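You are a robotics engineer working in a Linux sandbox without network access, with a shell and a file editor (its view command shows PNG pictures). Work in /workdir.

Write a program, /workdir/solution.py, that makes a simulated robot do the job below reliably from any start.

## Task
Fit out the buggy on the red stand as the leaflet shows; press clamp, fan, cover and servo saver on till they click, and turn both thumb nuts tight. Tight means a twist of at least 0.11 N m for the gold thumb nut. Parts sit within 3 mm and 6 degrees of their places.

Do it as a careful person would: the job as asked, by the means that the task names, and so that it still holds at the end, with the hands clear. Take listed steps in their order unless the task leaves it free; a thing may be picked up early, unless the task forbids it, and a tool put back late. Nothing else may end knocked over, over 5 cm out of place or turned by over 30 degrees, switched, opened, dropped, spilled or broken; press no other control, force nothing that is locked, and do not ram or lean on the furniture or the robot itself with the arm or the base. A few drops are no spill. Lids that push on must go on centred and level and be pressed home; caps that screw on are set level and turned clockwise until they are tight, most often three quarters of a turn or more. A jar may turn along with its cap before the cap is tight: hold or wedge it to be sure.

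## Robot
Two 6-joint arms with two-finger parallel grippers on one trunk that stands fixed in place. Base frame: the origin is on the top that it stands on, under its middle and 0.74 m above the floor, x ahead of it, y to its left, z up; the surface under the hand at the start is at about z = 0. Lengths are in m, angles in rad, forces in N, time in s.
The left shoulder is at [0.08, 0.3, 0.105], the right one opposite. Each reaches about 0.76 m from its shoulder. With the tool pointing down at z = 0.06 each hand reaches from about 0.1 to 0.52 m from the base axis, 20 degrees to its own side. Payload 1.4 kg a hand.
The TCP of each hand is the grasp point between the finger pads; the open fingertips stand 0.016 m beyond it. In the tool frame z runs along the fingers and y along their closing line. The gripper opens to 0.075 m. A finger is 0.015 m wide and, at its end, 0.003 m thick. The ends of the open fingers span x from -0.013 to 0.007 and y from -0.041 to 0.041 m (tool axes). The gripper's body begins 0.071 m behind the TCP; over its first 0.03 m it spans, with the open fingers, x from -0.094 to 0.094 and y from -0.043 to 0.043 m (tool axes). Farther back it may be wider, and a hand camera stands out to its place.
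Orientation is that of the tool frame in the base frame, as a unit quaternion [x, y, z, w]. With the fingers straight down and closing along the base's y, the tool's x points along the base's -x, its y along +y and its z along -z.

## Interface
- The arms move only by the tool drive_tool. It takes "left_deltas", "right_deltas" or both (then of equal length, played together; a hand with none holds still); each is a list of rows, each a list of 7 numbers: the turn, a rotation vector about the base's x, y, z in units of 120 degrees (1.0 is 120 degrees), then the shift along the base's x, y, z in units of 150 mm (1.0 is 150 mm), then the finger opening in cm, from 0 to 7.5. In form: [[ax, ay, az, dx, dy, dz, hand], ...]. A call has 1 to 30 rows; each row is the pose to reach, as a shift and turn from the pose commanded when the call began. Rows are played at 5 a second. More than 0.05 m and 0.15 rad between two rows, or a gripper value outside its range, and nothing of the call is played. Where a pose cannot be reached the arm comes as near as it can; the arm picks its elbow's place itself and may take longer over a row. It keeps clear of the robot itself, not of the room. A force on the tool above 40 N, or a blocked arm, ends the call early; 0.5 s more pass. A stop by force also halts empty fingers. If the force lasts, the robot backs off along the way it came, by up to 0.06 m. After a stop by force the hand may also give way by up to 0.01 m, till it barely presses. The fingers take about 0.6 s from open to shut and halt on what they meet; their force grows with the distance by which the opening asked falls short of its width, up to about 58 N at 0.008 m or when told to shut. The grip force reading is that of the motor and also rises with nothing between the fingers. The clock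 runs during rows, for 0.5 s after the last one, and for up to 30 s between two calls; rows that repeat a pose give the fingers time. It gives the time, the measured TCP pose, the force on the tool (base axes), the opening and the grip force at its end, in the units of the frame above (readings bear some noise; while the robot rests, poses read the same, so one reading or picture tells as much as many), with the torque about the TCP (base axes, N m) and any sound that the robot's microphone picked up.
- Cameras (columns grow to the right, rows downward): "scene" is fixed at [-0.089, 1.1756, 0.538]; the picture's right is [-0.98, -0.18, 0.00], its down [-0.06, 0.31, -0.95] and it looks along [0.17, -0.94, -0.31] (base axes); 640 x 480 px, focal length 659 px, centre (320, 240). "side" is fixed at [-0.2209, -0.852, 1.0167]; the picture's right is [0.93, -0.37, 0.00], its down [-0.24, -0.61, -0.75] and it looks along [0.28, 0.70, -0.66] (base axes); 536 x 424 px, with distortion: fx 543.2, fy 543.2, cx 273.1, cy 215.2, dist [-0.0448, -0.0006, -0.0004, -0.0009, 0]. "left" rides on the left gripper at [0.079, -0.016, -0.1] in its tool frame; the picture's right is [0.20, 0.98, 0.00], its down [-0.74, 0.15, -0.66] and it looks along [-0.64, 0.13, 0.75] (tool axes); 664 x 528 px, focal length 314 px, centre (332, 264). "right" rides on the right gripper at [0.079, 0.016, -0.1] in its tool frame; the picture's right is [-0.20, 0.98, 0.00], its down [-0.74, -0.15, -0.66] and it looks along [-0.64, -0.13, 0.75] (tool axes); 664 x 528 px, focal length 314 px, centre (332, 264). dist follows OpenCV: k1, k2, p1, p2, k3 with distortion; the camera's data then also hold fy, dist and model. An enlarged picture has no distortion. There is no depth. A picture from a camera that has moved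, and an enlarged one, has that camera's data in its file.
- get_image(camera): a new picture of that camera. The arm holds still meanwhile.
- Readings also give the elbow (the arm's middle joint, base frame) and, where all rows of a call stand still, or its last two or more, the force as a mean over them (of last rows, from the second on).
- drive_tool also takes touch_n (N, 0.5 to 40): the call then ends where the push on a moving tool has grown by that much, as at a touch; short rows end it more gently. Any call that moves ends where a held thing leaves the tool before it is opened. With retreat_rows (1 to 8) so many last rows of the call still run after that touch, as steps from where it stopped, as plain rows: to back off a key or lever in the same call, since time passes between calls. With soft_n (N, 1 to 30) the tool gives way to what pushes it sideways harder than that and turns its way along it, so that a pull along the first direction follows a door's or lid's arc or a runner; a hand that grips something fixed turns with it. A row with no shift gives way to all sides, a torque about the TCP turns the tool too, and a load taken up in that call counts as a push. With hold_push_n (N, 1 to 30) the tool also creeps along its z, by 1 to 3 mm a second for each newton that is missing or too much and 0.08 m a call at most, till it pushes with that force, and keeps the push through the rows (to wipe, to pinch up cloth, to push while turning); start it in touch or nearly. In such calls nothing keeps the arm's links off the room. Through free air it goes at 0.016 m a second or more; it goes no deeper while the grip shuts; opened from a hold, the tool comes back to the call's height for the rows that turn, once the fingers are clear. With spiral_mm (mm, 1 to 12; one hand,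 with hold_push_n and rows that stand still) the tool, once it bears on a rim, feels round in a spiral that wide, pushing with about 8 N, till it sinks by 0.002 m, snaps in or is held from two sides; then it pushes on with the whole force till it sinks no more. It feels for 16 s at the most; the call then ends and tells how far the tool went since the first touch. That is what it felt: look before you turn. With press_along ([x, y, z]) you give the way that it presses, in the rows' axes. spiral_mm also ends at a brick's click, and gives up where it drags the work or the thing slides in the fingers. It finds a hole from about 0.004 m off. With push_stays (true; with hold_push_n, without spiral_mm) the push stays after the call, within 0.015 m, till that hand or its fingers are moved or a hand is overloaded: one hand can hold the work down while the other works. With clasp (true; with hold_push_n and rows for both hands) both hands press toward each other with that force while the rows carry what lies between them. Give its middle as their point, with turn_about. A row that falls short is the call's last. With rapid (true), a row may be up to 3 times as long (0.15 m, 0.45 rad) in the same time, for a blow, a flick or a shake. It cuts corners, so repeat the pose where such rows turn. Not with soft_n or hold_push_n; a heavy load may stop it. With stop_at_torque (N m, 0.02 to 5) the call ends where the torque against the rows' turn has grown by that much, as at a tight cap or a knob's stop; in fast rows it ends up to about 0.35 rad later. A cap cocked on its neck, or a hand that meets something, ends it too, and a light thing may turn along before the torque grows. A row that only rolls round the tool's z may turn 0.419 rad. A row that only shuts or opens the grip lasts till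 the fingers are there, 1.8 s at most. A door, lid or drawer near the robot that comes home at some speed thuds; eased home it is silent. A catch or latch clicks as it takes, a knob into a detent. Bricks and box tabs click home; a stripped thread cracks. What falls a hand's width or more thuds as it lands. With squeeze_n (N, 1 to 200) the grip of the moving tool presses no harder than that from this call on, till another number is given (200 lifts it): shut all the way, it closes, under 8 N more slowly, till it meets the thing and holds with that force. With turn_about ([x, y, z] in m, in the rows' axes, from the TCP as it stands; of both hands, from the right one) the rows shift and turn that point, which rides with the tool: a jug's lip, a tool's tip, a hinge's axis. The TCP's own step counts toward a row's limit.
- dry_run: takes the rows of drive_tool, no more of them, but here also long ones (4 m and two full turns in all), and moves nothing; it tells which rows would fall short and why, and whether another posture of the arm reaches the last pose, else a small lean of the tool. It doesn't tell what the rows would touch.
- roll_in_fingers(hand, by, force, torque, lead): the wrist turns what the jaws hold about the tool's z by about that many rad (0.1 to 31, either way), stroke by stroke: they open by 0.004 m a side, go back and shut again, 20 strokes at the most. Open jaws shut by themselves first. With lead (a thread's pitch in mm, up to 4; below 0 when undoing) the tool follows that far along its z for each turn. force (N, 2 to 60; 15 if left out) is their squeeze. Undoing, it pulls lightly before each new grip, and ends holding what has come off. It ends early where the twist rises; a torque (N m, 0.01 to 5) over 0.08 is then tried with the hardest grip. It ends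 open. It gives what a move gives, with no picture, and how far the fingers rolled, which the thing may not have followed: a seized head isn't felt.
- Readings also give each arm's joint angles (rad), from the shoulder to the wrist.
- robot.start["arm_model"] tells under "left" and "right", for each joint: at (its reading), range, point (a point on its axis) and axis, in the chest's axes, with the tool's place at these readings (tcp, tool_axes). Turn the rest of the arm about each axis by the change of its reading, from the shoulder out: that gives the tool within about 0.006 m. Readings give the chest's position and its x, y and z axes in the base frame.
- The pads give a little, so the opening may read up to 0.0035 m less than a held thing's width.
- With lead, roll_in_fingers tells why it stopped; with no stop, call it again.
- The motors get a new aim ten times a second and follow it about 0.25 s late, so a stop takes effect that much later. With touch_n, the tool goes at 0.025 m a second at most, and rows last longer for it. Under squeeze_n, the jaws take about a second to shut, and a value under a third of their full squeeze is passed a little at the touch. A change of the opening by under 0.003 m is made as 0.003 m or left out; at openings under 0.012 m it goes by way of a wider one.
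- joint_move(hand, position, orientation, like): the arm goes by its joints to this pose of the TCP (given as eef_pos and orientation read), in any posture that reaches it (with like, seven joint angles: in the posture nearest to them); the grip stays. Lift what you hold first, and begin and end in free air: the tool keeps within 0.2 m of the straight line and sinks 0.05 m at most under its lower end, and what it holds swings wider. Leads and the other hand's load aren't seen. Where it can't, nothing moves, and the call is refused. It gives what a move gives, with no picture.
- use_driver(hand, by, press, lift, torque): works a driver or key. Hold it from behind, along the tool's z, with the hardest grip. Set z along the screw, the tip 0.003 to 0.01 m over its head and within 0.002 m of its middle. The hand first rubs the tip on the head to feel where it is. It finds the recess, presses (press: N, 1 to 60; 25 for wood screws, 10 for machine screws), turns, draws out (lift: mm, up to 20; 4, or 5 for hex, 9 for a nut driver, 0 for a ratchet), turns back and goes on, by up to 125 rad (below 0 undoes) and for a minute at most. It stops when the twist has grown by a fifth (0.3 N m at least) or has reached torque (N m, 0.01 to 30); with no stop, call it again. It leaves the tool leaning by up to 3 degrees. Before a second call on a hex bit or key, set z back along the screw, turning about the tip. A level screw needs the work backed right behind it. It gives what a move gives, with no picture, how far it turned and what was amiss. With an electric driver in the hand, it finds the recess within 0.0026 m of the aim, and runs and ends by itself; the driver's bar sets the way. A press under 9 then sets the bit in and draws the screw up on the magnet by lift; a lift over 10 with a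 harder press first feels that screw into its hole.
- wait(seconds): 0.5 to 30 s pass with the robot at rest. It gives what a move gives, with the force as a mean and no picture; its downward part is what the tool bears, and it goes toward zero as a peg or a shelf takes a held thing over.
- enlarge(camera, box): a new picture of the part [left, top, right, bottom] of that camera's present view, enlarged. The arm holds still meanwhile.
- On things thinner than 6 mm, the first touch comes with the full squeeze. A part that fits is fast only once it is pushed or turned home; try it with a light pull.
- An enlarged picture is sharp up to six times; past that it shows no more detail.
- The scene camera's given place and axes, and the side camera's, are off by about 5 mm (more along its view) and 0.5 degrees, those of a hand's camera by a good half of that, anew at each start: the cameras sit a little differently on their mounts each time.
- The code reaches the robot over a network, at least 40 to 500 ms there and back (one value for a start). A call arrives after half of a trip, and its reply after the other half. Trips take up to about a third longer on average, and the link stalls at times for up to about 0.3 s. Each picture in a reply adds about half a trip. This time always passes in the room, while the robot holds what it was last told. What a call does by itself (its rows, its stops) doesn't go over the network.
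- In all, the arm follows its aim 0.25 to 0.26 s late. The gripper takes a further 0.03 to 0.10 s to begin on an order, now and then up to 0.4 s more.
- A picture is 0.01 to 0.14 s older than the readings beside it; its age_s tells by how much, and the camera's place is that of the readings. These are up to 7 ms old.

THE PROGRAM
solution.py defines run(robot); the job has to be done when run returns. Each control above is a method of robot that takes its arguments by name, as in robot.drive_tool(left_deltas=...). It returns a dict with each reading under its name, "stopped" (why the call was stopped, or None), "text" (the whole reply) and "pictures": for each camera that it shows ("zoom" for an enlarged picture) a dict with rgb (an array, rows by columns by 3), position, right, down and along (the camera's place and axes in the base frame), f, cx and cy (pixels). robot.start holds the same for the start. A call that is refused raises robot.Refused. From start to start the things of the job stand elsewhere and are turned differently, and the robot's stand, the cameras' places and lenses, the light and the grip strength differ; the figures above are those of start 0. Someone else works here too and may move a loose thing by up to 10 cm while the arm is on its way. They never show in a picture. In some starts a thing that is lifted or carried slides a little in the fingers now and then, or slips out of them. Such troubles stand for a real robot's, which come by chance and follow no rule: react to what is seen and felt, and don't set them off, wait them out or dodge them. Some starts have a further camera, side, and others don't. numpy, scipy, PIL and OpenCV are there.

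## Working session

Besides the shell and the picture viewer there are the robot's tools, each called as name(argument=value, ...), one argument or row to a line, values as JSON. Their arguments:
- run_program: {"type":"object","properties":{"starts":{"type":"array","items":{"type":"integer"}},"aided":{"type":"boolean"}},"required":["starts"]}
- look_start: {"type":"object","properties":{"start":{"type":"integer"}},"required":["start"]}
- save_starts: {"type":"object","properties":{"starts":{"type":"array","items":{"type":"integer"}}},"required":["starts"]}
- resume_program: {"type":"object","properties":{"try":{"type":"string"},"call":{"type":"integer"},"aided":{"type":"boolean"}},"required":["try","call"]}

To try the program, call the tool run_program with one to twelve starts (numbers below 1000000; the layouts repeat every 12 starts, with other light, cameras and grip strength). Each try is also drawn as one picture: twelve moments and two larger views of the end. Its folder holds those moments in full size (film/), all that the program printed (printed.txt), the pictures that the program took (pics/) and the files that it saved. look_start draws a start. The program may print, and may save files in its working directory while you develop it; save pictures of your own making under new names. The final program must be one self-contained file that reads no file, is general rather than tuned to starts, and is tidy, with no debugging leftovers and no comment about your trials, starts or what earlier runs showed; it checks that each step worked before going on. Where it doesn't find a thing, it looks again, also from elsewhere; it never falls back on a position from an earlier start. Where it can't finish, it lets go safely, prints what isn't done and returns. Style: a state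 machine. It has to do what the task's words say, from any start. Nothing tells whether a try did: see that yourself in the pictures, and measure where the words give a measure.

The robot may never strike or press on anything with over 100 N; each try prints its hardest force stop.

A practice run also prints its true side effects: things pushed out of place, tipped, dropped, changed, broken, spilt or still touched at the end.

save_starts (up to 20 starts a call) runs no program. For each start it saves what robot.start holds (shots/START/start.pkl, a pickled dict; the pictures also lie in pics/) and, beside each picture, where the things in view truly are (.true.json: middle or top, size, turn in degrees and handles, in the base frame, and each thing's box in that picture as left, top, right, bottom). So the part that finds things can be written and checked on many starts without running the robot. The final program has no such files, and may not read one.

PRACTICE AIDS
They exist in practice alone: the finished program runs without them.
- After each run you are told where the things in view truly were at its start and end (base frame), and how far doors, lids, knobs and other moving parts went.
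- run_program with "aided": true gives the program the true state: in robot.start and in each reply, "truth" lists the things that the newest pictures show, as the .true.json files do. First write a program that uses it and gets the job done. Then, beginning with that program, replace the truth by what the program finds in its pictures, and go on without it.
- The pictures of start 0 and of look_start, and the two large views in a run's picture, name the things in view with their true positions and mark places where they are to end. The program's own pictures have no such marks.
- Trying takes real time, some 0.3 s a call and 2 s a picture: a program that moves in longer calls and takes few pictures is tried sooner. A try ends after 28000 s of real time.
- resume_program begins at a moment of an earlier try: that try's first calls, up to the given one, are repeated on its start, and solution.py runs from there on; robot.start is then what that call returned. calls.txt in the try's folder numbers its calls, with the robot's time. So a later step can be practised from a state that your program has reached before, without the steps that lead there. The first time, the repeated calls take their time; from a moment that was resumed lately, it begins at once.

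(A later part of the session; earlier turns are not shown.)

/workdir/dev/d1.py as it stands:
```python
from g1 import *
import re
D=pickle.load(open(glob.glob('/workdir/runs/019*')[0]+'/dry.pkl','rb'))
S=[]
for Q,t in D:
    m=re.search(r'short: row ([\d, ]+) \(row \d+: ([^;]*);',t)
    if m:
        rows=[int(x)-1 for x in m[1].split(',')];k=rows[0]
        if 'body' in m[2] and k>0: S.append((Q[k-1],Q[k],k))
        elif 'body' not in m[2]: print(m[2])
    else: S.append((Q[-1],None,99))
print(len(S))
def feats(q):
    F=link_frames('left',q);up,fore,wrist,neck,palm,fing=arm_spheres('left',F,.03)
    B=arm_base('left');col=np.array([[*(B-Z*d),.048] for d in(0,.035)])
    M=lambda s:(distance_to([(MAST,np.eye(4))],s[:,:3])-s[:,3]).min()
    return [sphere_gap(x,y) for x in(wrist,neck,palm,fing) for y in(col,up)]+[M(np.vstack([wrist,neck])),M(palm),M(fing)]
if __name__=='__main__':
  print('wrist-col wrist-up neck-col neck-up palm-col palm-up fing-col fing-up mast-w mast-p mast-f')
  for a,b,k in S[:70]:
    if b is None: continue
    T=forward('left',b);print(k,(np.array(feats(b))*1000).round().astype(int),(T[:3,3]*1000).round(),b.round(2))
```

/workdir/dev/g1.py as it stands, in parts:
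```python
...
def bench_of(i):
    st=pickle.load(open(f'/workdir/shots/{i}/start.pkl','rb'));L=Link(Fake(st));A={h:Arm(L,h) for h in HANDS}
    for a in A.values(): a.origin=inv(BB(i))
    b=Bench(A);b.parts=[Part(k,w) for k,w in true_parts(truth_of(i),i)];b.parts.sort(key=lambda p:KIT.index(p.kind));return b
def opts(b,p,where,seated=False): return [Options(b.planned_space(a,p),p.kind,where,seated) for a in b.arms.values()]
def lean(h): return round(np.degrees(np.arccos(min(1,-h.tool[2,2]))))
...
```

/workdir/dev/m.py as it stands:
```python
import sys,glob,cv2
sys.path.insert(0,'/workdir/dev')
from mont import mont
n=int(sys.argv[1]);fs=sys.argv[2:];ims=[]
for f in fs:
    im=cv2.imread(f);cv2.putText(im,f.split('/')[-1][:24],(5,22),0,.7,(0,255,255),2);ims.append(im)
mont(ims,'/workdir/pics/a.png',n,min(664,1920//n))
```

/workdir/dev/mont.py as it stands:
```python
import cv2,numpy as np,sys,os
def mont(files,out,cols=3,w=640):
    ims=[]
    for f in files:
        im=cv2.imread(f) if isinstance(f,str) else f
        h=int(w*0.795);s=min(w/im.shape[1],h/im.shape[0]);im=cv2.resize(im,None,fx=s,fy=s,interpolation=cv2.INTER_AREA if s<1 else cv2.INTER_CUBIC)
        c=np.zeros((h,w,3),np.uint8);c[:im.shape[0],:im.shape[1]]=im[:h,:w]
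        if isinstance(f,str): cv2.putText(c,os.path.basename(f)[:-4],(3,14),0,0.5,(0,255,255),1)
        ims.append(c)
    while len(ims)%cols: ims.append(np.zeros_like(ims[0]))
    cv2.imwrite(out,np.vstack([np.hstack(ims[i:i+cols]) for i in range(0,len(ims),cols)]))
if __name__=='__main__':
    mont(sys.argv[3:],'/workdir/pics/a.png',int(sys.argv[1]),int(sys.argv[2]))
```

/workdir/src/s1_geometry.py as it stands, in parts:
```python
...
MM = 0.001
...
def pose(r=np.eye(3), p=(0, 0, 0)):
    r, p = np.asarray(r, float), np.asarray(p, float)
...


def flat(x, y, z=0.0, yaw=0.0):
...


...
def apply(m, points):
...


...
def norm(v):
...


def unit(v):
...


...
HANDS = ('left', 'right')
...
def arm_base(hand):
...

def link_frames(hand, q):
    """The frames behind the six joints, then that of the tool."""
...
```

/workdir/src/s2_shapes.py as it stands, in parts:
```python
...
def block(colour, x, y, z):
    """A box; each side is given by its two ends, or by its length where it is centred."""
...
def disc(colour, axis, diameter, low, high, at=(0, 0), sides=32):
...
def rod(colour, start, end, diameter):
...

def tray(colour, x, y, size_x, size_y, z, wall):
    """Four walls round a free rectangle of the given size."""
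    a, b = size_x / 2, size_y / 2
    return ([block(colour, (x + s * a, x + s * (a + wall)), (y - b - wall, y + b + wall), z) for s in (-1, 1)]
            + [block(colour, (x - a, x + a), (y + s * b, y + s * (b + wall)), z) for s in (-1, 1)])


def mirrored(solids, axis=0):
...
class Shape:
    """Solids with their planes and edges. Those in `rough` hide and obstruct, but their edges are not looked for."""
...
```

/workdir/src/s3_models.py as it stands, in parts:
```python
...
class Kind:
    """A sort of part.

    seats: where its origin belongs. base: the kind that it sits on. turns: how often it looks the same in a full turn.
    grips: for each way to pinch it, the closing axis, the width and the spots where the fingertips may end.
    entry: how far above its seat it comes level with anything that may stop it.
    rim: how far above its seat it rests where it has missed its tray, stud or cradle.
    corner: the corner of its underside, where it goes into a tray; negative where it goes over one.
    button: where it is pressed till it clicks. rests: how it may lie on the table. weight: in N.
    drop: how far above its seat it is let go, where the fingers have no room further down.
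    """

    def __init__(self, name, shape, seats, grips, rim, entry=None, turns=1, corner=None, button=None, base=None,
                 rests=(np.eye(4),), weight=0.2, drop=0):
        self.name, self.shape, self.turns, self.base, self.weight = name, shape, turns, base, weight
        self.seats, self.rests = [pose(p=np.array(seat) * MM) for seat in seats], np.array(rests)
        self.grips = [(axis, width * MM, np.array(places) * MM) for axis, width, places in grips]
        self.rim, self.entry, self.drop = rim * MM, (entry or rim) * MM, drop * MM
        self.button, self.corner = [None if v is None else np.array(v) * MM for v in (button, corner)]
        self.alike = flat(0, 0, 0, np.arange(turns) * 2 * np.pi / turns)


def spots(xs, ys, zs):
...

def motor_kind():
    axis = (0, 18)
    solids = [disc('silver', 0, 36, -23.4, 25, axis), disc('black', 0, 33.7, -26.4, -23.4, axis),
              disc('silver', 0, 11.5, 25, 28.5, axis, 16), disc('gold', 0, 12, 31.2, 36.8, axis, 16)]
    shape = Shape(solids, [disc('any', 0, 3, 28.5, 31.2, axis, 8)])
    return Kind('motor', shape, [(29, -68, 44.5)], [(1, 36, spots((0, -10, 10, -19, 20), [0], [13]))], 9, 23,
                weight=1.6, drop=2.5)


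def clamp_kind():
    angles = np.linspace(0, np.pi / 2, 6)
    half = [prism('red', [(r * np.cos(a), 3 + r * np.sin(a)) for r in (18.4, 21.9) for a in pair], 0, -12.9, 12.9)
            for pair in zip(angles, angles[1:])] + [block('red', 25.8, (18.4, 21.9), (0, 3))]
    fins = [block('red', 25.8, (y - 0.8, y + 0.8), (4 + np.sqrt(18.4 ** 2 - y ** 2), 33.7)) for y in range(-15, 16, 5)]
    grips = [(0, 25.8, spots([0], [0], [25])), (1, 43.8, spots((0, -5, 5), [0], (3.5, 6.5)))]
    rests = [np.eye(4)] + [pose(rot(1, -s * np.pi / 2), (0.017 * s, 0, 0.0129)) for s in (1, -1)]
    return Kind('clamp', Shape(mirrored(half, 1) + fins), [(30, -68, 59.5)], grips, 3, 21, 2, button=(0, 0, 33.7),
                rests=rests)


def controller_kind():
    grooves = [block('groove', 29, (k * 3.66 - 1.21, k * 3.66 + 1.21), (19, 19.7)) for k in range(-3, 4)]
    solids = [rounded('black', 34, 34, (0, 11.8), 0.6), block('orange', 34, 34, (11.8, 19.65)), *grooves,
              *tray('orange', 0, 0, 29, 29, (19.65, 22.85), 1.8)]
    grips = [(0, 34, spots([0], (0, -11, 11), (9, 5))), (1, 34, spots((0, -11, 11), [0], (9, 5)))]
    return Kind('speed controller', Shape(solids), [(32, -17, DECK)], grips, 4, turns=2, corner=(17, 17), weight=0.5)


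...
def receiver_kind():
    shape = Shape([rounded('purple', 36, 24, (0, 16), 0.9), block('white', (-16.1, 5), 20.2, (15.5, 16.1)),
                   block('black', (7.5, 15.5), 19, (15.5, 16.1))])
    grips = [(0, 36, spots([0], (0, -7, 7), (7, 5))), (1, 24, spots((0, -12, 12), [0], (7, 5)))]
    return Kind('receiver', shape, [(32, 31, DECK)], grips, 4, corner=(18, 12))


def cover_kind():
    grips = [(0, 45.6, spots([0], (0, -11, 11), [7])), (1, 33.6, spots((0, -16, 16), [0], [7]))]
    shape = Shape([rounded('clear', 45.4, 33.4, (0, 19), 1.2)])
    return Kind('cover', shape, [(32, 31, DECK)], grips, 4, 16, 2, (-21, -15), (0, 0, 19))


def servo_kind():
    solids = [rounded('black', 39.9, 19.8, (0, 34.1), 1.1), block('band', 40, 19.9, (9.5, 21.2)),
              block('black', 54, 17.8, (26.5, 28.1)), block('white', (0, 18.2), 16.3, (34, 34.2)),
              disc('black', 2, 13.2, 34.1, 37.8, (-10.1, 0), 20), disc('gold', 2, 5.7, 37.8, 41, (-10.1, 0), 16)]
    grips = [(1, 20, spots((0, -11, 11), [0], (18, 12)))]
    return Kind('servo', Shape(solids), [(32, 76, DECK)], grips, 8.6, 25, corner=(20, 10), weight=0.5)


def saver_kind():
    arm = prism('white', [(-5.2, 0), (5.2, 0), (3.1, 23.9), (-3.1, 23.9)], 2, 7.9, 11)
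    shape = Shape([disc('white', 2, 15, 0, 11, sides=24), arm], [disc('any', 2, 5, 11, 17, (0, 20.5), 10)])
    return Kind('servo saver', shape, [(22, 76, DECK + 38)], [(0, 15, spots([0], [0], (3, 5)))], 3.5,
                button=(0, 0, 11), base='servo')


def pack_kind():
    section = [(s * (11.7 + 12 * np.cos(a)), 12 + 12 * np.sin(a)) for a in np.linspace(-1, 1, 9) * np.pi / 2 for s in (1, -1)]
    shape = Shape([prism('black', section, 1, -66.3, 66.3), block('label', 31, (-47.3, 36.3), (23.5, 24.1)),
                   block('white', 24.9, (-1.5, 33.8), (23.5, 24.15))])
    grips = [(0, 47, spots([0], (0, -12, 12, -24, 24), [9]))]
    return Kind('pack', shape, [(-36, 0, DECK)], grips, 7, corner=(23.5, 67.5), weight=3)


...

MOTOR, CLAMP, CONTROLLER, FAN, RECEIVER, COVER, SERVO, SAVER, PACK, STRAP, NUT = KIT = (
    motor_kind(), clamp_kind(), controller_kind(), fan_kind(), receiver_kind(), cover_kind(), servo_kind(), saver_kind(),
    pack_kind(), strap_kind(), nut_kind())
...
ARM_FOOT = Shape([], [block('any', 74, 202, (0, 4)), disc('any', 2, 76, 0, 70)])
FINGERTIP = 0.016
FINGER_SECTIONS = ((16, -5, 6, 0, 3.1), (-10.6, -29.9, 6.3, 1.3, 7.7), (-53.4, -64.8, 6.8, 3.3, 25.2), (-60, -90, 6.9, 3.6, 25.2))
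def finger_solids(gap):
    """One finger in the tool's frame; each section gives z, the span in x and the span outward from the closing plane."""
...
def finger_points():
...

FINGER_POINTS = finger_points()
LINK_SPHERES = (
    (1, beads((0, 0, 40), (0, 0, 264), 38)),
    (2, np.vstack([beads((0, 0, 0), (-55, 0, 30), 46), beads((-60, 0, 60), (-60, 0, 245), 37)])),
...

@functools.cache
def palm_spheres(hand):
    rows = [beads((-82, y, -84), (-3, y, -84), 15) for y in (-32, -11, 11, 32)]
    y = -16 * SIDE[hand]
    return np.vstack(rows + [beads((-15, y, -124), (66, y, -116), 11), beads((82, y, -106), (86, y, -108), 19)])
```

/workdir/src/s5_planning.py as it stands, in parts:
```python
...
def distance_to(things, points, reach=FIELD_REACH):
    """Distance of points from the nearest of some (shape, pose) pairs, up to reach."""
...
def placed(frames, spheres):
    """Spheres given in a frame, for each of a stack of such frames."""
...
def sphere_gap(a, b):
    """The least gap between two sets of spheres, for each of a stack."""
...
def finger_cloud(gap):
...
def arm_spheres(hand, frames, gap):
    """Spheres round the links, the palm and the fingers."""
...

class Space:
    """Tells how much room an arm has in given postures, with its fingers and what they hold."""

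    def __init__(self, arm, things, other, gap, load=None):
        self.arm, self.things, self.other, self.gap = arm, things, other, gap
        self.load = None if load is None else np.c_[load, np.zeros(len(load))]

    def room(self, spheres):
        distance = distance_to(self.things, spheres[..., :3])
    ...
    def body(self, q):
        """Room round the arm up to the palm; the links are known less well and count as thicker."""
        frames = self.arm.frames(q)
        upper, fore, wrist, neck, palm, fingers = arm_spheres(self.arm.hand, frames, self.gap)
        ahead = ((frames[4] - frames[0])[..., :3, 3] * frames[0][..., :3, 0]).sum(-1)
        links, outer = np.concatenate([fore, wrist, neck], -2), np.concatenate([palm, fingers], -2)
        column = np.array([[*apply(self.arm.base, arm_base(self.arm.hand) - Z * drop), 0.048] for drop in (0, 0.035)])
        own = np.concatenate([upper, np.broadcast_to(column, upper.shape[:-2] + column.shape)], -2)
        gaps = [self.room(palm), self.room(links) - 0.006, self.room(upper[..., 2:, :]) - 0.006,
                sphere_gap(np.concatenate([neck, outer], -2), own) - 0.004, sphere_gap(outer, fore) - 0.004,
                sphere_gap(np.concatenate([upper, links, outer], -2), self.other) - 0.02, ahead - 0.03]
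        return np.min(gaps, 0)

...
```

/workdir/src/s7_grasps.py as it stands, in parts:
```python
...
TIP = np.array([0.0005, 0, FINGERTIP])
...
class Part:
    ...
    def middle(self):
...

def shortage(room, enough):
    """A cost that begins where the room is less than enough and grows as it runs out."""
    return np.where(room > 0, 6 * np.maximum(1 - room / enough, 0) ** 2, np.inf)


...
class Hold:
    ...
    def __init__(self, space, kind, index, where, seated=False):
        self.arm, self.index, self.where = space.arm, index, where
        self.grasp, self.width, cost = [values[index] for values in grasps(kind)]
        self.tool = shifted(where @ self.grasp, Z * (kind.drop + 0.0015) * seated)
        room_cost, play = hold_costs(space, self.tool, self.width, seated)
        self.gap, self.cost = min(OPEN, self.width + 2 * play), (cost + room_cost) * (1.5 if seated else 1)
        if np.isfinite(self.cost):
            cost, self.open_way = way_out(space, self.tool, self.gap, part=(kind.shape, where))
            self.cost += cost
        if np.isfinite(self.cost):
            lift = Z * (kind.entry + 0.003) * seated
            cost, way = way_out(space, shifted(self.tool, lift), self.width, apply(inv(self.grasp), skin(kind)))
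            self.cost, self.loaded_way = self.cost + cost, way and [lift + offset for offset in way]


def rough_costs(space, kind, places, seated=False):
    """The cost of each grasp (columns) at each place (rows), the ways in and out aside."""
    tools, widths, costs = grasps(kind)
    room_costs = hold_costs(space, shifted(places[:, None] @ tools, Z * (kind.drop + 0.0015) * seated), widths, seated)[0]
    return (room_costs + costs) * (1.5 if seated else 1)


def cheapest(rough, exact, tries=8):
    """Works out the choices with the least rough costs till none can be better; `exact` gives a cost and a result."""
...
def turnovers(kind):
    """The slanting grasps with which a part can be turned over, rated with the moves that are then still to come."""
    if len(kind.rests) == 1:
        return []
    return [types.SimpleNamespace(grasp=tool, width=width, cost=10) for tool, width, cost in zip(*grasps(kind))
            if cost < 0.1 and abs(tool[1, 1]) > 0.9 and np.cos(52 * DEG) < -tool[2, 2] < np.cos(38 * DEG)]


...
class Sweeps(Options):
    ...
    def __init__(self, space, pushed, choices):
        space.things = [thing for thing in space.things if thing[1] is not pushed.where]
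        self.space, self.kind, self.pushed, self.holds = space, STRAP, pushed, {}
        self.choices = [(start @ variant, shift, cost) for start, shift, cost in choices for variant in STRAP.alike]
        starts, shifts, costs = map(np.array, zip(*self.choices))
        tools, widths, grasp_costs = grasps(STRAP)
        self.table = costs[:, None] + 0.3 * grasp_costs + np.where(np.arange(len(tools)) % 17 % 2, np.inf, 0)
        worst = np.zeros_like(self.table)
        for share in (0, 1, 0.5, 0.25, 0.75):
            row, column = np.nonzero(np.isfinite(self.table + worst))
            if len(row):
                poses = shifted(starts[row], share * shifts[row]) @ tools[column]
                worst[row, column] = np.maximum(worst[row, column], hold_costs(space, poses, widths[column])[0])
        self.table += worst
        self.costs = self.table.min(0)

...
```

```bash
cd /workdir && cat > dev/d2.py <<'E'
from d1 import *
from scipy.optimize import least_squares
B=[(a,b) for a,b,k in S if b is not None and k>7 and min(feats(b)[8:])>.03]
fr=np.array([a for a,b in B]);bl=np.array([b for a,b in B]);print(len(B))
def parts(q):
    F=link_frames('left',q);return F,arm_spheres('left',F,.03)
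def boxd(s,hx,hy,top):
    p=s[...,:3]-arm_base('left')*(1,1,0);d=np.stack([np.abs(p[...,0])-hx,np.abs(p[...,1])-hy,p[...,2]-top],-1)
    return (norm(np.maximum(d,0))-s[...,3]).min(-1)
mid=(fr+bl)/2;F,(up,fore,wrist,neck,palm,fing)=parts(mid)
col=np.array([[*(arm_base('left')-Z*d),.048] for d in(0,.035)])
for top in(.02,.04,.07):
  for hx in(.037,):
    G=np.array([[boxd(x,hx,.101,top),sphere_gap(x,col[None]),sphere_gap(x,up)] for x in(wrist,neck,palm,fing)]).reshape(12,-1)*1000
    m=G.min(0);print(top,hx,np.percentile(m,[0,5,25,50,75,95,100]).round())
    for j in range(12):
        u=G.argmin(0)==j
        if u.any(): print('   ',['wrist','neck','palm','fing'][j//3],['box','col','up'][j%3],u.sum(),np.percentile(m[u],[0,25,50,75,100]).round())
E
cd dev && python d2.py | tail -40
```

```text
joint 6 at its end (1 is at the shoulder)
joint 6 at its end (1 is at the shoulder)
joint 6 at its end (1 is at the shoulder)
joint 6 at its end (1 is at the shoulder)
joint 6 at its end (1 is at the shoulder)
joint 6 at its end (1 is at the shoulder)
joint 6 at its end (1 is at the shoulder)
joint 6 at its end (1 is at the shoulder)
492
346
0.02 0.037 [-13.  -6.   7.  18.  27.  34.  45.]
    wrist col 8 [-2. -1.  3.  9. 15.]
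    palm box 11 [-10.   8.   9.  16.  20.]
    palm col 74 [-7.  5. 10. 20. 37.]
    palm up 57 [-13.  -3.   5.  10.  34.]
    fing box 96 [-9. 12. 20. 26. 45.]
    fing col 99 [-0. 24. 28. 32. 38.]
    fing up 1 [19. 19. 19. 19. 19.]
0.04 0.037 [-15.  -6.   6.  14.  24.  33.  38.]
    wrist col 8 [-2. -1.  3.  9. 15.]
    palm box 18 [-11.  -0.   2.   6.  18.]
    palm col 67 [-7.  5. 10. 19. 34.]
    palm up 53 [-13.  -4.   4.   9.  19.]
    fing box 114 [-15.   9.  14.  20.  34.]
    fing col 85 [-0. 24. 28. 32. 38.]
    fing up 1 [19. 19. 19. 19. 19.]
0.07 0.037 [-18.  -9.   1.   8.  20.  32.  38.]
    wrist col 5 [-1.  3.  3. 15. 15.]
    neck box 1 [-12. -12. -12. -12. -12.]
    palm box 50 [-18.  -2.   4.  10.  32.]
    palm col 46 [-7.  3.  9. 16. 34.]
    palm up 51 [-13.  -4.   4.   9.  19.]
    fing box 137 [-15.   1.   7.  17.  32.]
    fing col 56 [-0. 24. 28. 32. 38.]
```

```bash
cd /workdir && cat > dev/d3.py <<'E'
from d1 import *
from scipy.optimize import least_squares
B=[(a,b) for a,b,k in S if b is not None and k>7 and min(feats(b)[8:])>.03]
fr=np.array([a for a,b in B]);bl=np.array([b for a,b in B]);free=np.array([a for a,b,k in S if b is None])
Q=np.vstack([(fr+bl)/2,free]);F=link_frames('left',Q);n=len(B);base=arm_base('left')*(1,1,0)
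def seg(P,a,b):
    t=np.clip(((P-a)*(b-a)).sum(-1)/((b-a)**2).sum(),0,1);return norm(P-a-t[...,None]*(b-a))
def gaps(p,K,full=False):
    p=p*MM;h=p[:4*K].reshape(K,4);c=p[4*K:]
    P=np.concatenate([apply(F[6],h[:,:3]),apply(F[3],np.array([[c[9],0,.074]]))],1);r=np.r_[h[:,3],c[10]]
    U=apply(inv(F[1]),P);P=P-base
    d=np.stack([seg(P,Z*c[0],Z*c[1])-.06,seg(P,np.array([0,-c[2],c[3]]),np.array([0,c[2],c[3]]))-c[4],seg(U,np.array([c[8],0,c[5]]),np.array([c[8],0,c[6]]))-c[7]],-1)-r[:,None]
    d=d.reshape(len(d),-1)*1000
    return d if full else -2*np.log(np.exp(-np.clip(d,-100,300)/2).sum(1))
def res(p,K):
    g=gaps(p,K);return np.r_[g[:n],np.minimum(g[n:],0),(p-p0)*.02]
rng=np.random.default_rng(0);best=[]
for K in(3,5,7):
  for t in range(4):
    H=np.array([[-10,0,-5,20],[-44,0,-80,40],[80,-16,-100,20],[-44,25,-50,30],[-44,-25,-50,30],[30,-16,-110,20],[-70,0,-70,25]])[:K]+rng.normal(size=(K,4))*8*(t>0)
    p0=np.r_[H.ravel(),20,110,70,10,40,20,240,45,0,-30,40.]
    r=least_squares(res,p0,args=(K,),loss='soft_l1',f_scale=4,max_nfev=80);g=gaps(r.x,K)[:n]
    print(K,round(r.cost),np.percentile(g,[0,5,50,95,100]).round(),r.x[:4*K].round().reshape(K,4).tolist(),r.x[4*K:].round().tolist(),flush=True)
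E
cd dev && python d3.py | tail -12
```

```text
3 4756 [-36. -15.   0.  11.  24.] [[-2.0, -41.0, -15.0, 18.0], [-36.0, 2.0, -58.0, 69.0], [92.0, -20.0, -103.0, 13.0]] [22.0, 103.0, 71.0, 33.0, 40.0, 6.0, 240.0, 43.0, -12.0, -26.0, 57.0]
3 4051 [-32. -11.   0.   9.  22.] [[-3.0, -38.0, 1.0, -13.0], [-36.0, 2.0, -74.0, 45.0], [59.0, -16.0, -122.0, 8.0]] [20.0, 94.0, 74.0, 37.0, 65.0, -1.0, 240.0, 38.0, 38.0, -36.0, 39.0]
3 4051 [-32. -11.   0.   9.  22.] [[-3.0, -38.0, 1.0, -13.0], [-36.0, 2.0, -74.0, 45.0], [59.0, -16.0, -122.0, 8.0]] [20.0, 93.0, 74.0, 37.0, 65.0, -1.0, 240.0, 38.0, 38.0, -39.0, 42.0]
3 4756 [-36. -15.   0.  11.  24.] [[-2.0, -41.0, -15.0, 18.0], [-36.0, 2.0, -58.0, 69.0], [92.0, -20.0, -103.0, 13.0]] [24.0, 103.0, 71.0, 33.0, 40.0, 20.0, 240.0, 43.0, -12.0, -21.0, 52.0]
5 2807 [-24.  -8.   0.   8.  22.] [[-0.0, -37.0, 9.0, 11.0], [-75.0, -40.0, -56.0, 31.0], [88.0, -20.0, -105.0, 15.0], [-24.0, 30.0, -50.0, 44.0], [-5.0, -46.0, -52.0, 22.0]] [99.0, 99.0, 71.0, 36.0, 39.0, -15.0, 240.0, 33.0, 4.0, -91.0, 121.0]
5 3561 [-24. -10.  -0.  10.  25.] [[-7.0, -42.0, -31.0, 22.0], [-45.0, -41.0, -53.0, 23.0], [89.0, -20.0, -104.0, 13.0], [-24.0, 30.0, -49.0, 40.0], [-92.0, -54.0, -64.0, 12.0]] [8.0, 110.0, 71.0, 40.0, 42.0, -21.0, 240.0, 35.0, 1.0, -43.0, 71.0]
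5 3041 [-16.  -8.  -0.   9.  22.] [[-5.0, 34.0, -3.0, 21.0], [-84.0, -39.0, -60.0, 31.0], [91.0, -20.0, -105.0, 15.0], [-25.0, 35.0, -58.0, 40.0], [-12.0, -38.0, -41.0, 33.0]] [96.0, 96.0, 73.0, 41.0, 35.0, -15.0, 240.0, 34.0, -1.0, -40.0, 74.0]
5 3303 [-26.  -9.  -0.   9.  22.] [[-8.0, -41.0, -37.0, 26.0], [-63.0, -60.0, -57.0, 13.0], [89.0, -20.0, -105.0, 14.0], [-10.0, 43.0, -45.0, 25.0], [-84.0, 8.0, -60.0, 55.0]] [104.0, 94.0, 72.0, 40.0, 38.0, -24.0, 240.0, 35.0, -0.0, -42.0, 72.0]
7 2689 [-24.  -8.   0.   8.  22.] [[-0.0, -37.0, 8.0, 12.0], [-47.0, -39.0, -53.0, 29.0], [89.0, -20.0, -105.0, 15.0], [-24.0, 30.0, -50.0, 44.0], [-1.0, -49.0, -51.0, 19.0], [2.0, 1.0, -158.0, -14.0], [-90.0, -48.0, -61.0, 20.0]] [98.0, 98.0, 72.0, 37.0, 38.0, -16.0, 240.0, 33.0, 2.0, -16.0, 49.0]
7 2850 [-24.  -8.   0.   9.  22.] [[-3.0, -36.0, 11.0, 13.0], [-51.0, -84.0, -132.0, -22.0], [90.0, -20.0, -105.0, 15.0], [-25.0, 30.0, -49.0, 44.0], [-10.0, -41.0, -49.0, 28.0], [16.0, 1.0, -126.0, 9.0], [-87.0, -60.0, -58.0, 12.0]] [99.0, 99.0, 72.0, 37.0, 37.0, -16.0, 240.0, 33.0, 1.0, -24.0, 57.0]
7 2960 [-16.  -7.  -0.   9.  23.] [[-5.0, 35.0, -3.0, 21.0], [-39.0, -79.0, -59.0, -6.0], [94.0, -22.0, -105.0, 14.0], [-25.0, 35.0, -59.0, 41.0], [-7.0, -42.0, -38.0, 28.0], [85.0, -9.0, -107.0, 6.0], [-84.0, -37.0, -59.0, 33.0]] [95.0, 95.0, 72.0, 42.0, 35.0, 20.0, 240.0, 51.0, -21.0, -12.0, 49.0]
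7 3174 [-27. -10.   0.   8.  20.] [[-4.0, -37.0, -2.0, -13.0], [-35.0, 0.0, -81.0, 39.0], [59.0, -17.0, -123.0, 3.0], [-9.0, 34.0, -25.0, -5.0], [-94.0, -56.0, -63.0, -18.0], [38.0, -11.0, -131.0, 7.0], [-61.0, 22.0, -76.0, 16.0]] [20.0, 89.0, 74.0, 40.0, 67.0, -0.0, 240.0, 36.0, 47.0, -30.0, 30.0]
```

```bash
cd /workdir && cat > dev/d2.py <<'E'
from d1 import *
from scipy.optimize import least_squares
B=[(a,b) for a,b,k in S if b is not None and k>7 and min(feats(b)[8:])>.03]
fr=np.array([a for a,b in B]);bl=np.array([b for a,b in B]);print(len(B))
mid=(fr+bl)/2;F=link_frames('left',mid);up,fore,wrist,neck,palm,fing=arm_spheres('left',F,.075)
C=finger_cloud(.075);C=C[(C[:,2]>-.061)];fing=placed(F[6],np.c_[C,0*C[:,0]])
cam=palm[:,-2:];palm=palm[:,:-2]
def boxd(s,hx,hy,top):
    p=s[...,:3]-arm_base('left')*(1,1,0);d=np.stack([np.abs(p[...,0])-hx,np.abs(p[...,1])-hy,p[...,2]-top],-1)
    return (norm(np.maximum(d,0))-s[...,3]).min(-1)
def seg(s,a,b):
    P=s[...,:3]-arm_base('left')*(1,1,0);t=np.clip(((P-a)*(b-a)).sum(-1)/((b-a)**2).sum(),0,1);return (norm(P-a-t[...,None]*(b-a))-s[...,3]).min(-1)
def G(p):
    p=p*MM
    return np.array([[boxd(x,*p[:3])-p[3]-e,seg(x,Z*p[4],Z*p[5])-p[6]-e,sphere_gap(x,up)-p[7]-e] for x,e in((wrist,p[8]),(neck,p[8]),(palm,p[9]),(cam,p[10]),(fing,0))]).reshape(15,-1)*1000
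p0=np.array([37,101,30,15,30,105,55,10,0,0,0.])
r=least_squares(lambda p:np.r_[G(p).min(0),(p-p0)*.02],p0,loss='soft_l1',f_scale=4);print(r.cost,r.x.round())
g=G(r.x);m=g.min(0);print(np.percentile(m,[0,5,25,50,75,95,100]).round())
for j in range(15):
    u=g.argmin(0)==j
    if u.any(): print('   ',['wrist','neck','palm','cam','fing'][j//3],['box','col','up'][j%3],u.sum(),np.percentile(m[u],[0,25,50,75,100]).round())
E
cd dev && python d2.py | tail -12
```

```text
346
1774.4647787279857 [ 48. 111.  59.  -0.  98.  98.  65.   5. -12. -14.  -8.]
[-11.  -6.  -2.   0.   2.   7.  14.]
    wrist col 3 [-1. -1. -0.  1.  2.]
    neck box 1 [-1. -1. -1. -1. -1.]
    palm box 1 [-0. -0. -0. -0. -0.]
    palm col 2 [-5. -3. -1.  1.  3.]
    cam box 12 [-11.  -5.  -4.  -0.   6.]
    cam col 50 [-9. -3.  1.  4. 10.]
    cam up 32 [-10.  -3.  -0.   9.  14.]
    fing box 102 [0. 0. 0. 0. 5.]
    fing col 143 [-11.  -3.  -0.   3.  13.]
```

```bash
cd /workdir && cat > dev/d4.py <<'E'
from d1 import *
from scipy.optimize import least_squares
C=finger_cloud(.075);C=C[(C[:,2]>-.061)]
def sp(q):
    F=link_frames('left',q);up,fore,wrist,neck,palm,fing=arm_spheres('left',F,.075)
    return F,up,fore,np.concatenate([wrist,neck],1),palm[:,:-2],palm[:,-2:],placed(F[6],np.c_[C,0*C[:,0]])
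B=[(a,b) for a,b,k in S if b is not None and k>7 and min(feats(b)[8:])>.03]
mid=np.array([(a+b)/2 for a,b in B]);F,up,fore,wrist,palm,cam,fing=sp(mid);O=arm_base('left')*(1,1,0)
def boxd(s,hx,hy,top):
    p=s[...,:3]-O;d=np.stack([np.abs(p[...,0])-hx,np.abs(p[...,1])-hy,p[...,2]-top],-1)
    return (norm(np.maximum(d,0))-s[...,3]).min(-1)
def cyl(s,x,hx,hy,top,r):
    p=apply(inv(F[0]),s[...,:3]);d=np.stack([np.abs(p[...,0]-x)-hx,np.abs(p[...,1])-hy,np.abs(p[...,2]+top)-.02],-1)
    return (norm(np.maximum(d,0))-r-s[...,3]).min(-1)
def G(p):
    p=p*MM
    return np.array([[boxd(x,*p[:3])-p[3]-e,cyl(x,*p[11:15],p[6])-e,sphere_gap(x,up)-p[7]-e] for x,e in((wrist,p[8]),(palm,p[9]),(cam,p[10]),(fing,0))]).reshape(12,-1)*1000
p0=np.array([37,101,50,10,30,105,25,5,0,0,0.,10,30,30,10])
r=least_squares(lambda p:np.r_[G(p).min(0),(p-p0)*.02],p0,loss='soft_l1',f_scale=4);print(r.cost,r.x.round())
g=G(r.x);m=g.min(0);print(np.percentile(m,[0,5,25,50,75,95,100]).round())
for j in range(12):
    u=g.argmin(0)==j
    if u.any(): print('   ',['wrist','palm','cam','fing'][j//3],['box','col','up'][j%3],u.sum(),np.percentile(m[u],[0,25,50,75,100]).round())
B=[(a,b) for a,b,k in S if b is not None and min(feats(b)[8:])<.03 and min(feats(b)[:8])>.06]
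for name,q in(('free',np.array([a for a,b in B])),('blocked',np.array([b for a,b in B]))):
    F,up,fore,wrist,palm,cam,fing=sp(q);d=np.array([(distance_to([(MAST,np.eye(4))],s[...,:3])-s[...,3]).min(-1) for s in(wrist,palm,cam,fing)])*1000
    print(name,np.sort(d.min(0)).round().astype(int),np.bincount(d.argmin(0)))
E
cd dev && python d4.py | tail -22
```

```text
joint 6 at its end (1 is at the shoulder)
joint 6 at its end (1 is at the shoulder)
joint 6 at its end (1 is at the shoulder)
joint 6 at its end (1 is at the shoulder)
492
1828.850309281625 [ 46. 110.  59.  -0.  30. 105.  30.   1. -15.  -9.  -4.   6.  26.  10.   7.]
[-15.  -7.  -2.   0.   2.   8.  15.]
    wrist col 3 [-1. -1. -1.  0.  1.]
    palm box 4 [-6. -4. -2. -1. -0.]
    palm col 7 [-5. -2.  3.  6.  9.]
    cam box 12 [-15.  -7.  -6.  -2.   1.]
    cam col 47 [-5. -2.  1.  4. 14.]
    cam up 27 [-10.  -3.  -0.   3.  14.]
    fing box 105 [0. 0. 0. 0. 6.]
    fing col 141 [-9. -3. -1.  2. 15.]
free [-5 -1  0  3  4  5  6  6  9 10 11 11 12 12 12 12 13 13 15 15 16 16 16 16 17 18 18 19 19 20 21 22 23 23 23 24 24 24 25 26 26 26 26 27 27 27 27 27 28 28 28 29 29 29 30 31
 31 31 31 31 31 33 33 34 34 34 35 35 37 37 37 38 38 38 38 38 38 38 38 38 38 38 38 38 38 38 38 38 38 38 38 38 38 38 38 38 38 38 38 38 38 38 38 38 38 38 38 38 38 38 38 38
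 38 38 38 38 38 38 38 38 38 38 38 38 38 38 38 38 38 38] [59  3  7 61]
blocked [-43 -35 -35 -33 -33 -32 -32 -31 -30 -30 -28 -28 -28 -27 -27 -27 -27 -26 -26 -26 -26 -25 -24 -24 -23 -23 -22 -20 -20 -20 -20 -20 -20 -20 -20 -19 -19 -19 -19 -19 -19 -19
 -19 -19 -19 -19 -19 -18 -18 -18 -18 -18 -18 -18 -17 -17 -17 -17 -17 -17 -17 -17 -17 -16 -16 -16 -16 -16 -16 -16 -16 -15 -15 -15 -15 -15 -15 -15 -14 -14 -14 -14 -14 -13
 -13 -13 -13 -13 -13 -12 -12 -11 -11 -11 -10 -10  -9  -9  -8  -7  -7  -7  -7  -6  -6  -6  -6  -6  -5  -4  -3  -3  -3  -3  -2  -1  -1   0   0   3   5   6   7   8   8   8
  10  10  12  14] [ 8 27  8 87]
```

```bash
cd /workdir && python - <<'E'
import re
def sub(f,a,b,n=1):
    s=open(f).read();assert a in s,(f,a);open(f,'w').write(s.replace(a,b,n))
sub('src/s2_shapes.py','def tray(','''def ball(colour, diameter, at):
    ways = [way for way in itertools.product(range(-2, 3), repeat=3) if any(way)]
    return colour, unit(ways) * diameter / 2 + at


def tray(''')
sub('src/s3_models.py',"FINGERTIP = 0.016","""KEEP_OUT = [(Shape([], [block('any', 96, 222, (0, 59)), ball('any', 136, (0, 0, 98))]), flat(*arm_base(hand)[:2]))
            for hand in HANDS]
KEEP_OUT.append((Shape([], [disc('any', 2, 120, 0, 48), disc('any', 2, 92, 48, 83), rod('any', (0, 0, 50), (-172, 0, 555), 60)]),
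                 np.eye(4)))
FINGERTIP = 0.016""")
sub('src/s3_models.py',"FINGER_POINTS = finger_points()","""FINGER_POINTS = finger_points()
OPEN_FINGERS = np.vstack([np.linspace(*np.split(corners, 2), 3).reshape(-1, 3) for _, corners in mirrored(finger_solids(75), 1)])
OPEN_FINGERS = np.c_[np.unique(OPEN_FINGERS, axis=0) * MM, np.zeros(len(np.unique(OPEN_FINGERS, axis=0)))]""")
sub('src/s3_models.py',"(0, 0, 19))","(0, 0, 19))")
sub('src/s3_models.py',"grips, 4, 16, 2, (-21, -15)","grips, 7.5, 16, 2, (-21, -15)")
sub('src/s5_planning.py',"class Space:",'''def own_room(hand, q):
    """How far a posture is from those that the robot refuses; it reckons with open fingers and keeps off its own body."""
    frames = link_frames(hand, q)
    upper, _, wrist, _, palm, _ = arm_spheres(hand, frames, 0)
    spheres = np.concatenate([wrist - (0, 0, 0, 0.012), palm - (0, 0, 0, 0.008), placed(frames[6], OPEN_FINGERS)], -2)
    return np.minimum((distance_to(KEEP_OUT, spheres[..., :3]) - spheres[..., 3]).min(-1),
                      sphere_gap(spheres[..., wrist.shape[-2]:, :], upper) - 0.005)


class Space:''')
sub('src/s5_planning.py',"""        column = np.array([[*apply(self.arm.base, arm_base(self.arm.hand) - Z * drop), 0.048] for drop in (0, 0.035)])
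        own = np.concatenate([upper, np.broadcast_to(column, upper.shape[:-2] + column.shape)], -2)
""","")
sub('src/s5_planning.py',"sphere_gap(np.concatenate([neck, outer], -2), own) - 0.004, sphere_gap(outer, fore) - 0.004,","own_room(self.arm.hand, q) - 0.002, sphere_gap(outer, upper), sphere_gap(outer, fore) - 0.004,")
E
cat > dev/d5.py <<'E'
from d1 import *
fr=np.array([a for a,b,k in S if b is not None and k>7]);bl=np.array([b for a,b,k in S if b is not None and k>7])
print(np.percentile(own_room('left',fr)*1000,[0,5,25,50,75,95,100]).round(),np.percentile(own_room('left',bl)*1000,[0,5,25,50,75,95,99,100]).round())
print(own_room('left',np.array([[0.88,-0.679,2.442,1.316,0.16,-1.972],[0,0,1.4,1.5,0,0]])))
E
cd dev && python d5.py | tail -2; timeout 550 python g1.py "[9,1]"
```

```text
[-15.  -9.  -3.   2.   6.  12.  19.] [-19. -15.  -9.  -6.  -3.   4.   9.  11.]
[-0.0101  0.05  ]
layout 9
  motor     [r 0.0/6 > 2.2/6] 8s
  clamp     [r 1.0/0 > 0.3/0 at [ 177. -138.]] [r 1.6/36 > 1.6/36 at [ 181. -159.]] [r 0.0/6 > 0.2/6] 8s
  speed co  [l 0.1/0 > 0.0/0] 1s
  fan       [l 0.0/0 > 0.0/0] 0s
  receiver  [l 0.0/0 > 0.0/0] 1s
  cover     [l 2.4/12 > 1.1/12 at [  5. 245.]] [l 0.2/0 > 0.0/0] 4s
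  servo     [l 0.0/0 > 0.0/0] 0s
  servo sa  RAKE servo saver [-131.  157.] [l 0.3/12 > 0.2/12 at [ 30. 245.]] [l 1.4/24 > 3.2/24] to [-191.   97.] RAKE servo saver [-191.   97.] [l 0.7/0 > 1.7/0] to [-162.   97.] RAKE servo saver [-162.   97.] [l 0.0/0 > 0.2/0 at [ 30. 245.]] [l 2.8/36 > 8.9/36] to [-182.   77.] [r 1.1/24 > 1.0/24 at [-170.   70.]] [l 0.0/0 > 0.0/0] 74s
  pack      [r 0.6/6 > 0.1/6 at [155.  20.]] [l 0.0/0 > 0.0/0] 6s
  strap     [l 0.2/0 > 0.0/0] 2s
  thumb nu  [l 2.8/24 > 1.0/24 at [-170.   45.]] [l 0.0/0 > 0.0/0] 14s
layout 1
  motor     [l 0.2/0 > 0.0/0 at [155. -55.]] [l 0.1/0 > 0.3/0] 5s
  clamp     [r 1.6/36 > 1.6/36 at [  25. -230.]] [l 0.0/0 > 0.0/0] 6s
  speed co  [l 0.0/0 > 0.0/0] 1s
  fan       [l 2.5/24 > 1.3/24 at [155.  45.]] [l 0.0/0 > 0.0/0] 6s
  receiver  [l 0.6/6 > 0.2/6] 1s
  cover     [l 0.0/0 > 0.0/0] 0s
  servo     RAKE servo [-217.  163.] [l 0.0/0 > 1.7/0] to [-298.  185.] [l 0.0/0 > 0.0/0] 18s
  servo sa  RAKE servo saver [-113.   72.] [l 0.0/0 > 10.9/0] to [-99.  47.] RAKE servo saver [-99.  47.] [l 0.4/12 > 13.7/12] to [-84.  22.] RAKE servo saver [-84.  22.] NO MOVE NO MOVE 16s
  pack      RAKE pack [-146. -103.] [r 0.7/0 > 6.1/0] to [-132.  -78.] RAKE pack [-132.  -78.] [l 0.0/0 > 7.5/0] to [-132.  -49.] [l 3.1/0 > 0.0/0] 69s
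  strap     [l 0.0/0 > 0.0/0] 2s
  thumb nu  [l 0.0/0 > 0.0/0] 3s
  thumb nu  [l 0.1/0 > 0.0/0] 2s
```

```bash
cd /workdir && python - <<'E'
def sub(f,a,b,n=1):
    s=open(f).read();assert a in s,(f,a);open(f,'w').write(s.replace(a,b,n))
f='src/s3_models.py'
sub(f,"""    grips: for each way to pinch it, the closing axis, the width and the spots where the fingertips may end.
""","""    grips: for each way to pinch it, the heading of the closing line, the width and the spots where the fingertips may end.
    pinches: more such ways, which serve only to move it about on the table.
""")
sub(f,"rests=(np.eye(4),), weight=0.2, drop=0):","rests=(np.eye(4),), weight=0.2, drop=0, pinches=()):")
sub(f,"        self.grips = [(axis, width * MM, np.array(places) * MM) for axis, width, places in grips]",
"""        self.grips, self.pinches = [[(heading * DEG, width * MM, np.array(places) * MM) for heading, width, places in ways]
                                    for ways in (grips, pinches)]""")
s=open(f).read()
import re
a=s.index('def motor_kind');b=s.index('MOTOR, CLAMP')
t=s[a:b].replace('(1, 36, spots','(90, 36, spots').replace('(1, 43.8, spots','(90, 43.8, spots').replace('(1, 34, spots','(90, 34, spots').replace('(1, 24, spots','(90, 24, spots').replace('(1, 33.6, spots','(90, 33.6, spots').replace('(1, 20, spots','(90, 20, spots')
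t=t.replace("corner=(20, 10), weight=0.5)","corner=(20, 10), weight=0.5,\n                pinches=[(90, 20, spots((-18, 18), [0], (18, 27))), (0, 54, spots([0], (0, -6, 6), [23]))])")
t=t.replace("""[(0, 15, spots([0], [0], (3, 5)))], 3.5,
                button=(0, 0, 11), base='servo')""","""grips, 3.5, button=(0, 0, 11), base='servo', pinches=pinches)""")
t=t.replace("    return Kind('servo saver'","""    grips = [(heading, 15, spots([0], [0], (3, 5))) for heading in (0, -20, 20)]
    pinches = [(heading, 15, spots([0], [0], [4])) for heading in (-38, 38)] + [(0, 7.5, spots([0], [17], [5]))]
    pinches += [(90, 31.4, spots([0], [8.2], [4]))]
    return Kind('servo saver'""")
t=t.replace("corner=(23.5, 67.5), weight=3)","corner=(23.5, 67.5), weight=3,\n                pinches=[(0, 47, spots([0], (-36, 36, -47, 47, -58, 58), [9]))])")
open(f,'w').write(s[:a]+t+s[b:])
f='src/s7_grasps.py'
s=open(f).read();a=s.index('@functools.cache\ndef grasps');b=s.index('def shortage')
s=s[:a]+'''@functools.cache
def grasps(kind):
    """All ways to hold a kind of part, its symmetry aside: the tool's poses in its frame, the widths, the costs, and the
    further costs of seating it that way."""
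    most = 138 if len(kind.rests) > 1 else 48
    tilts = np.arange(-most, most + 1, 6) * DEG
    found = []
    for number, (heading, width, places) in enumerate(kind.grips + kind.pinches):
        firm = number < len(kind.grips)
        for (rank, place), spin in itertools.product(enumerate(places), (0, np.pi) if kind.turns == 1 else (0,)):
            r = rot(2, np.pi / 2 - heading + spin) @ DOWN @ rot(1, tilts)
            cost = 0.25 * (rank > 0) + min((norm(place[:2]) / 0.02) ** 2, 1 + norm(place[:2]) / 0.03) + (not firm)
            found += [(tool, width, cost, 0 if firm else np.inf) for tool in pose(r, place - r @ TIP)]
    if kind is MOTOR:
        rolls = [pose(p=0.018 * Z) @ pose(rot(0, angle * DEG)) @ pose(p=-0.018 * Z) for angle in (-32, -16, 16, 32)]
        found += [(roll @ tool, width, cost + 0.5, 0) for roll in rolls for tool, width, cost, _ in found[::2]]
    return tuple(map(np.array, zip(*found)))


'''+s[b:]
s=s.replace("self.grasp, self.width, cost = [values[index] for values in grasps(kind)]","self.grasp, self.width, cost, _ = [values[index] for values in grasps(kind)]")
s=s.replace("    tools, widths, costs = grasps(kind)\n","    tools, widths, costs, seating_costs = grasps(kind)\n")
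s=s.replace("    return (room_costs + costs) * (1.5 if seated else 1)","    return (room_costs + costs + seating_costs) * 1.5 if seated else room_costs + costs")
s=s.replace("for tool, width, cost in zip(*grasps(kind))","for tool, width, cost, _ in zip(*grasps(kind))")
s=s.replace("tools, widths, grasp_costs = grasps(STRAP)","tools, widths, grasp_costs, _ = grasps(STRAP)")
open(f,'w').write(s)
E
cat > dev/g5.py <<'E'
from g1 import *
for i in eval(sys.argv[1]):
    b=bench_of(i);nuts=0;s=f'L{i}'
    for p in b.parts:
        seat=p.kind.seats[nuts if p.kind is NUT else 0];nuts+=p.kind is NUT
        c=[cheapest(o.costs,o.hold) for o in opts(b,p,p.where)];m=min(x[0] for x in c)
        if m>2.5: s+=f'\n    {p.kind.name[:9]} {(p.middle[:2]*1000).round()} '+' '.join(f'{x[0]:.1f}'+(f'/{lean(x[1])}' if x[1] else '') for x in c)
        p.where=seat
    print(s,flush=True)
E
cd dev && (timeout 550 python g5.py "range(6)" > /tmp/a.txt & timeout 550 python g5.py "range(6,12)" > /tmp/b.txt; wait; cat /tmp/a.txt /tmp/b.txt)
```

```text
L0
    receiver [  5. 146.] inf inf
    pack [-134. -129.] inf 4.6/6
L1
    servo sav [-113.   72.] 2.6/24 inf
    pack [-146. -103.] inf inf
L2
    fan [ 26. 144.] inf inf
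    pack [ -21. -167.] inf inf
L3
    clamp [ 286. -191.] inf inf
    speed con [ 42. 118.] inf inf
    pack [  28. -179.] inf 6.4/30
L4
    speed con [-132.  168.] inf inf
    pack [ -51. -181.] inf inf
    thumb nut [-76. 122.] inf inf
L5
    cover [-129.  133.] inf inf
    pack [  48. -122.] inf inf
    thumb nut [ -3. 128.] inf inf
    thumb nut [ 99. 111.] 6.1/24 inf
L6
    motor [ 265. -239.] inf inf
    clamp [124. -91.] inf inf
    cover [-132.  163.] 12.7/12 inf
    thumb nut [-48. 106.] inf inf
L7
    receiver [-103.   27.] inf inf
    cover [234. 268.] 4.5/36 inf
    servo sav [  64. -116.] inf inf
L8
    motor [ 117. -157.] inf 5.1/50
    fan [-201.  138.] inf inf
    servo sav [114. 132.] 2.7/6 inf
L9
    servo sav [-131.  157.] inf inf
    thumb nut [-255.   43.] 2.5/30 8.3/6
L10
    clamp [ 120. -196.] inf 4.1/42
    servo [-124.  189.] 13.3/42 inf
L11
    speed con [  40. -122.] inf inf
```

```bash
cd /workdir && python dev/m.py 3 shots/3/pics/000_scene.png shots/3/pics/000_right.png $(ls shots/3/pics/000_side.png 2>/dev/null || echo shots/3/pics/000_left.png) shots/6/pics/000_scene.png shots/6/pics/000_right.png $(ls shots/6/pics/000_side.png 2>/dev/null || echo shots/6/pics/000_left.png)
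```

```text
(no output)
```

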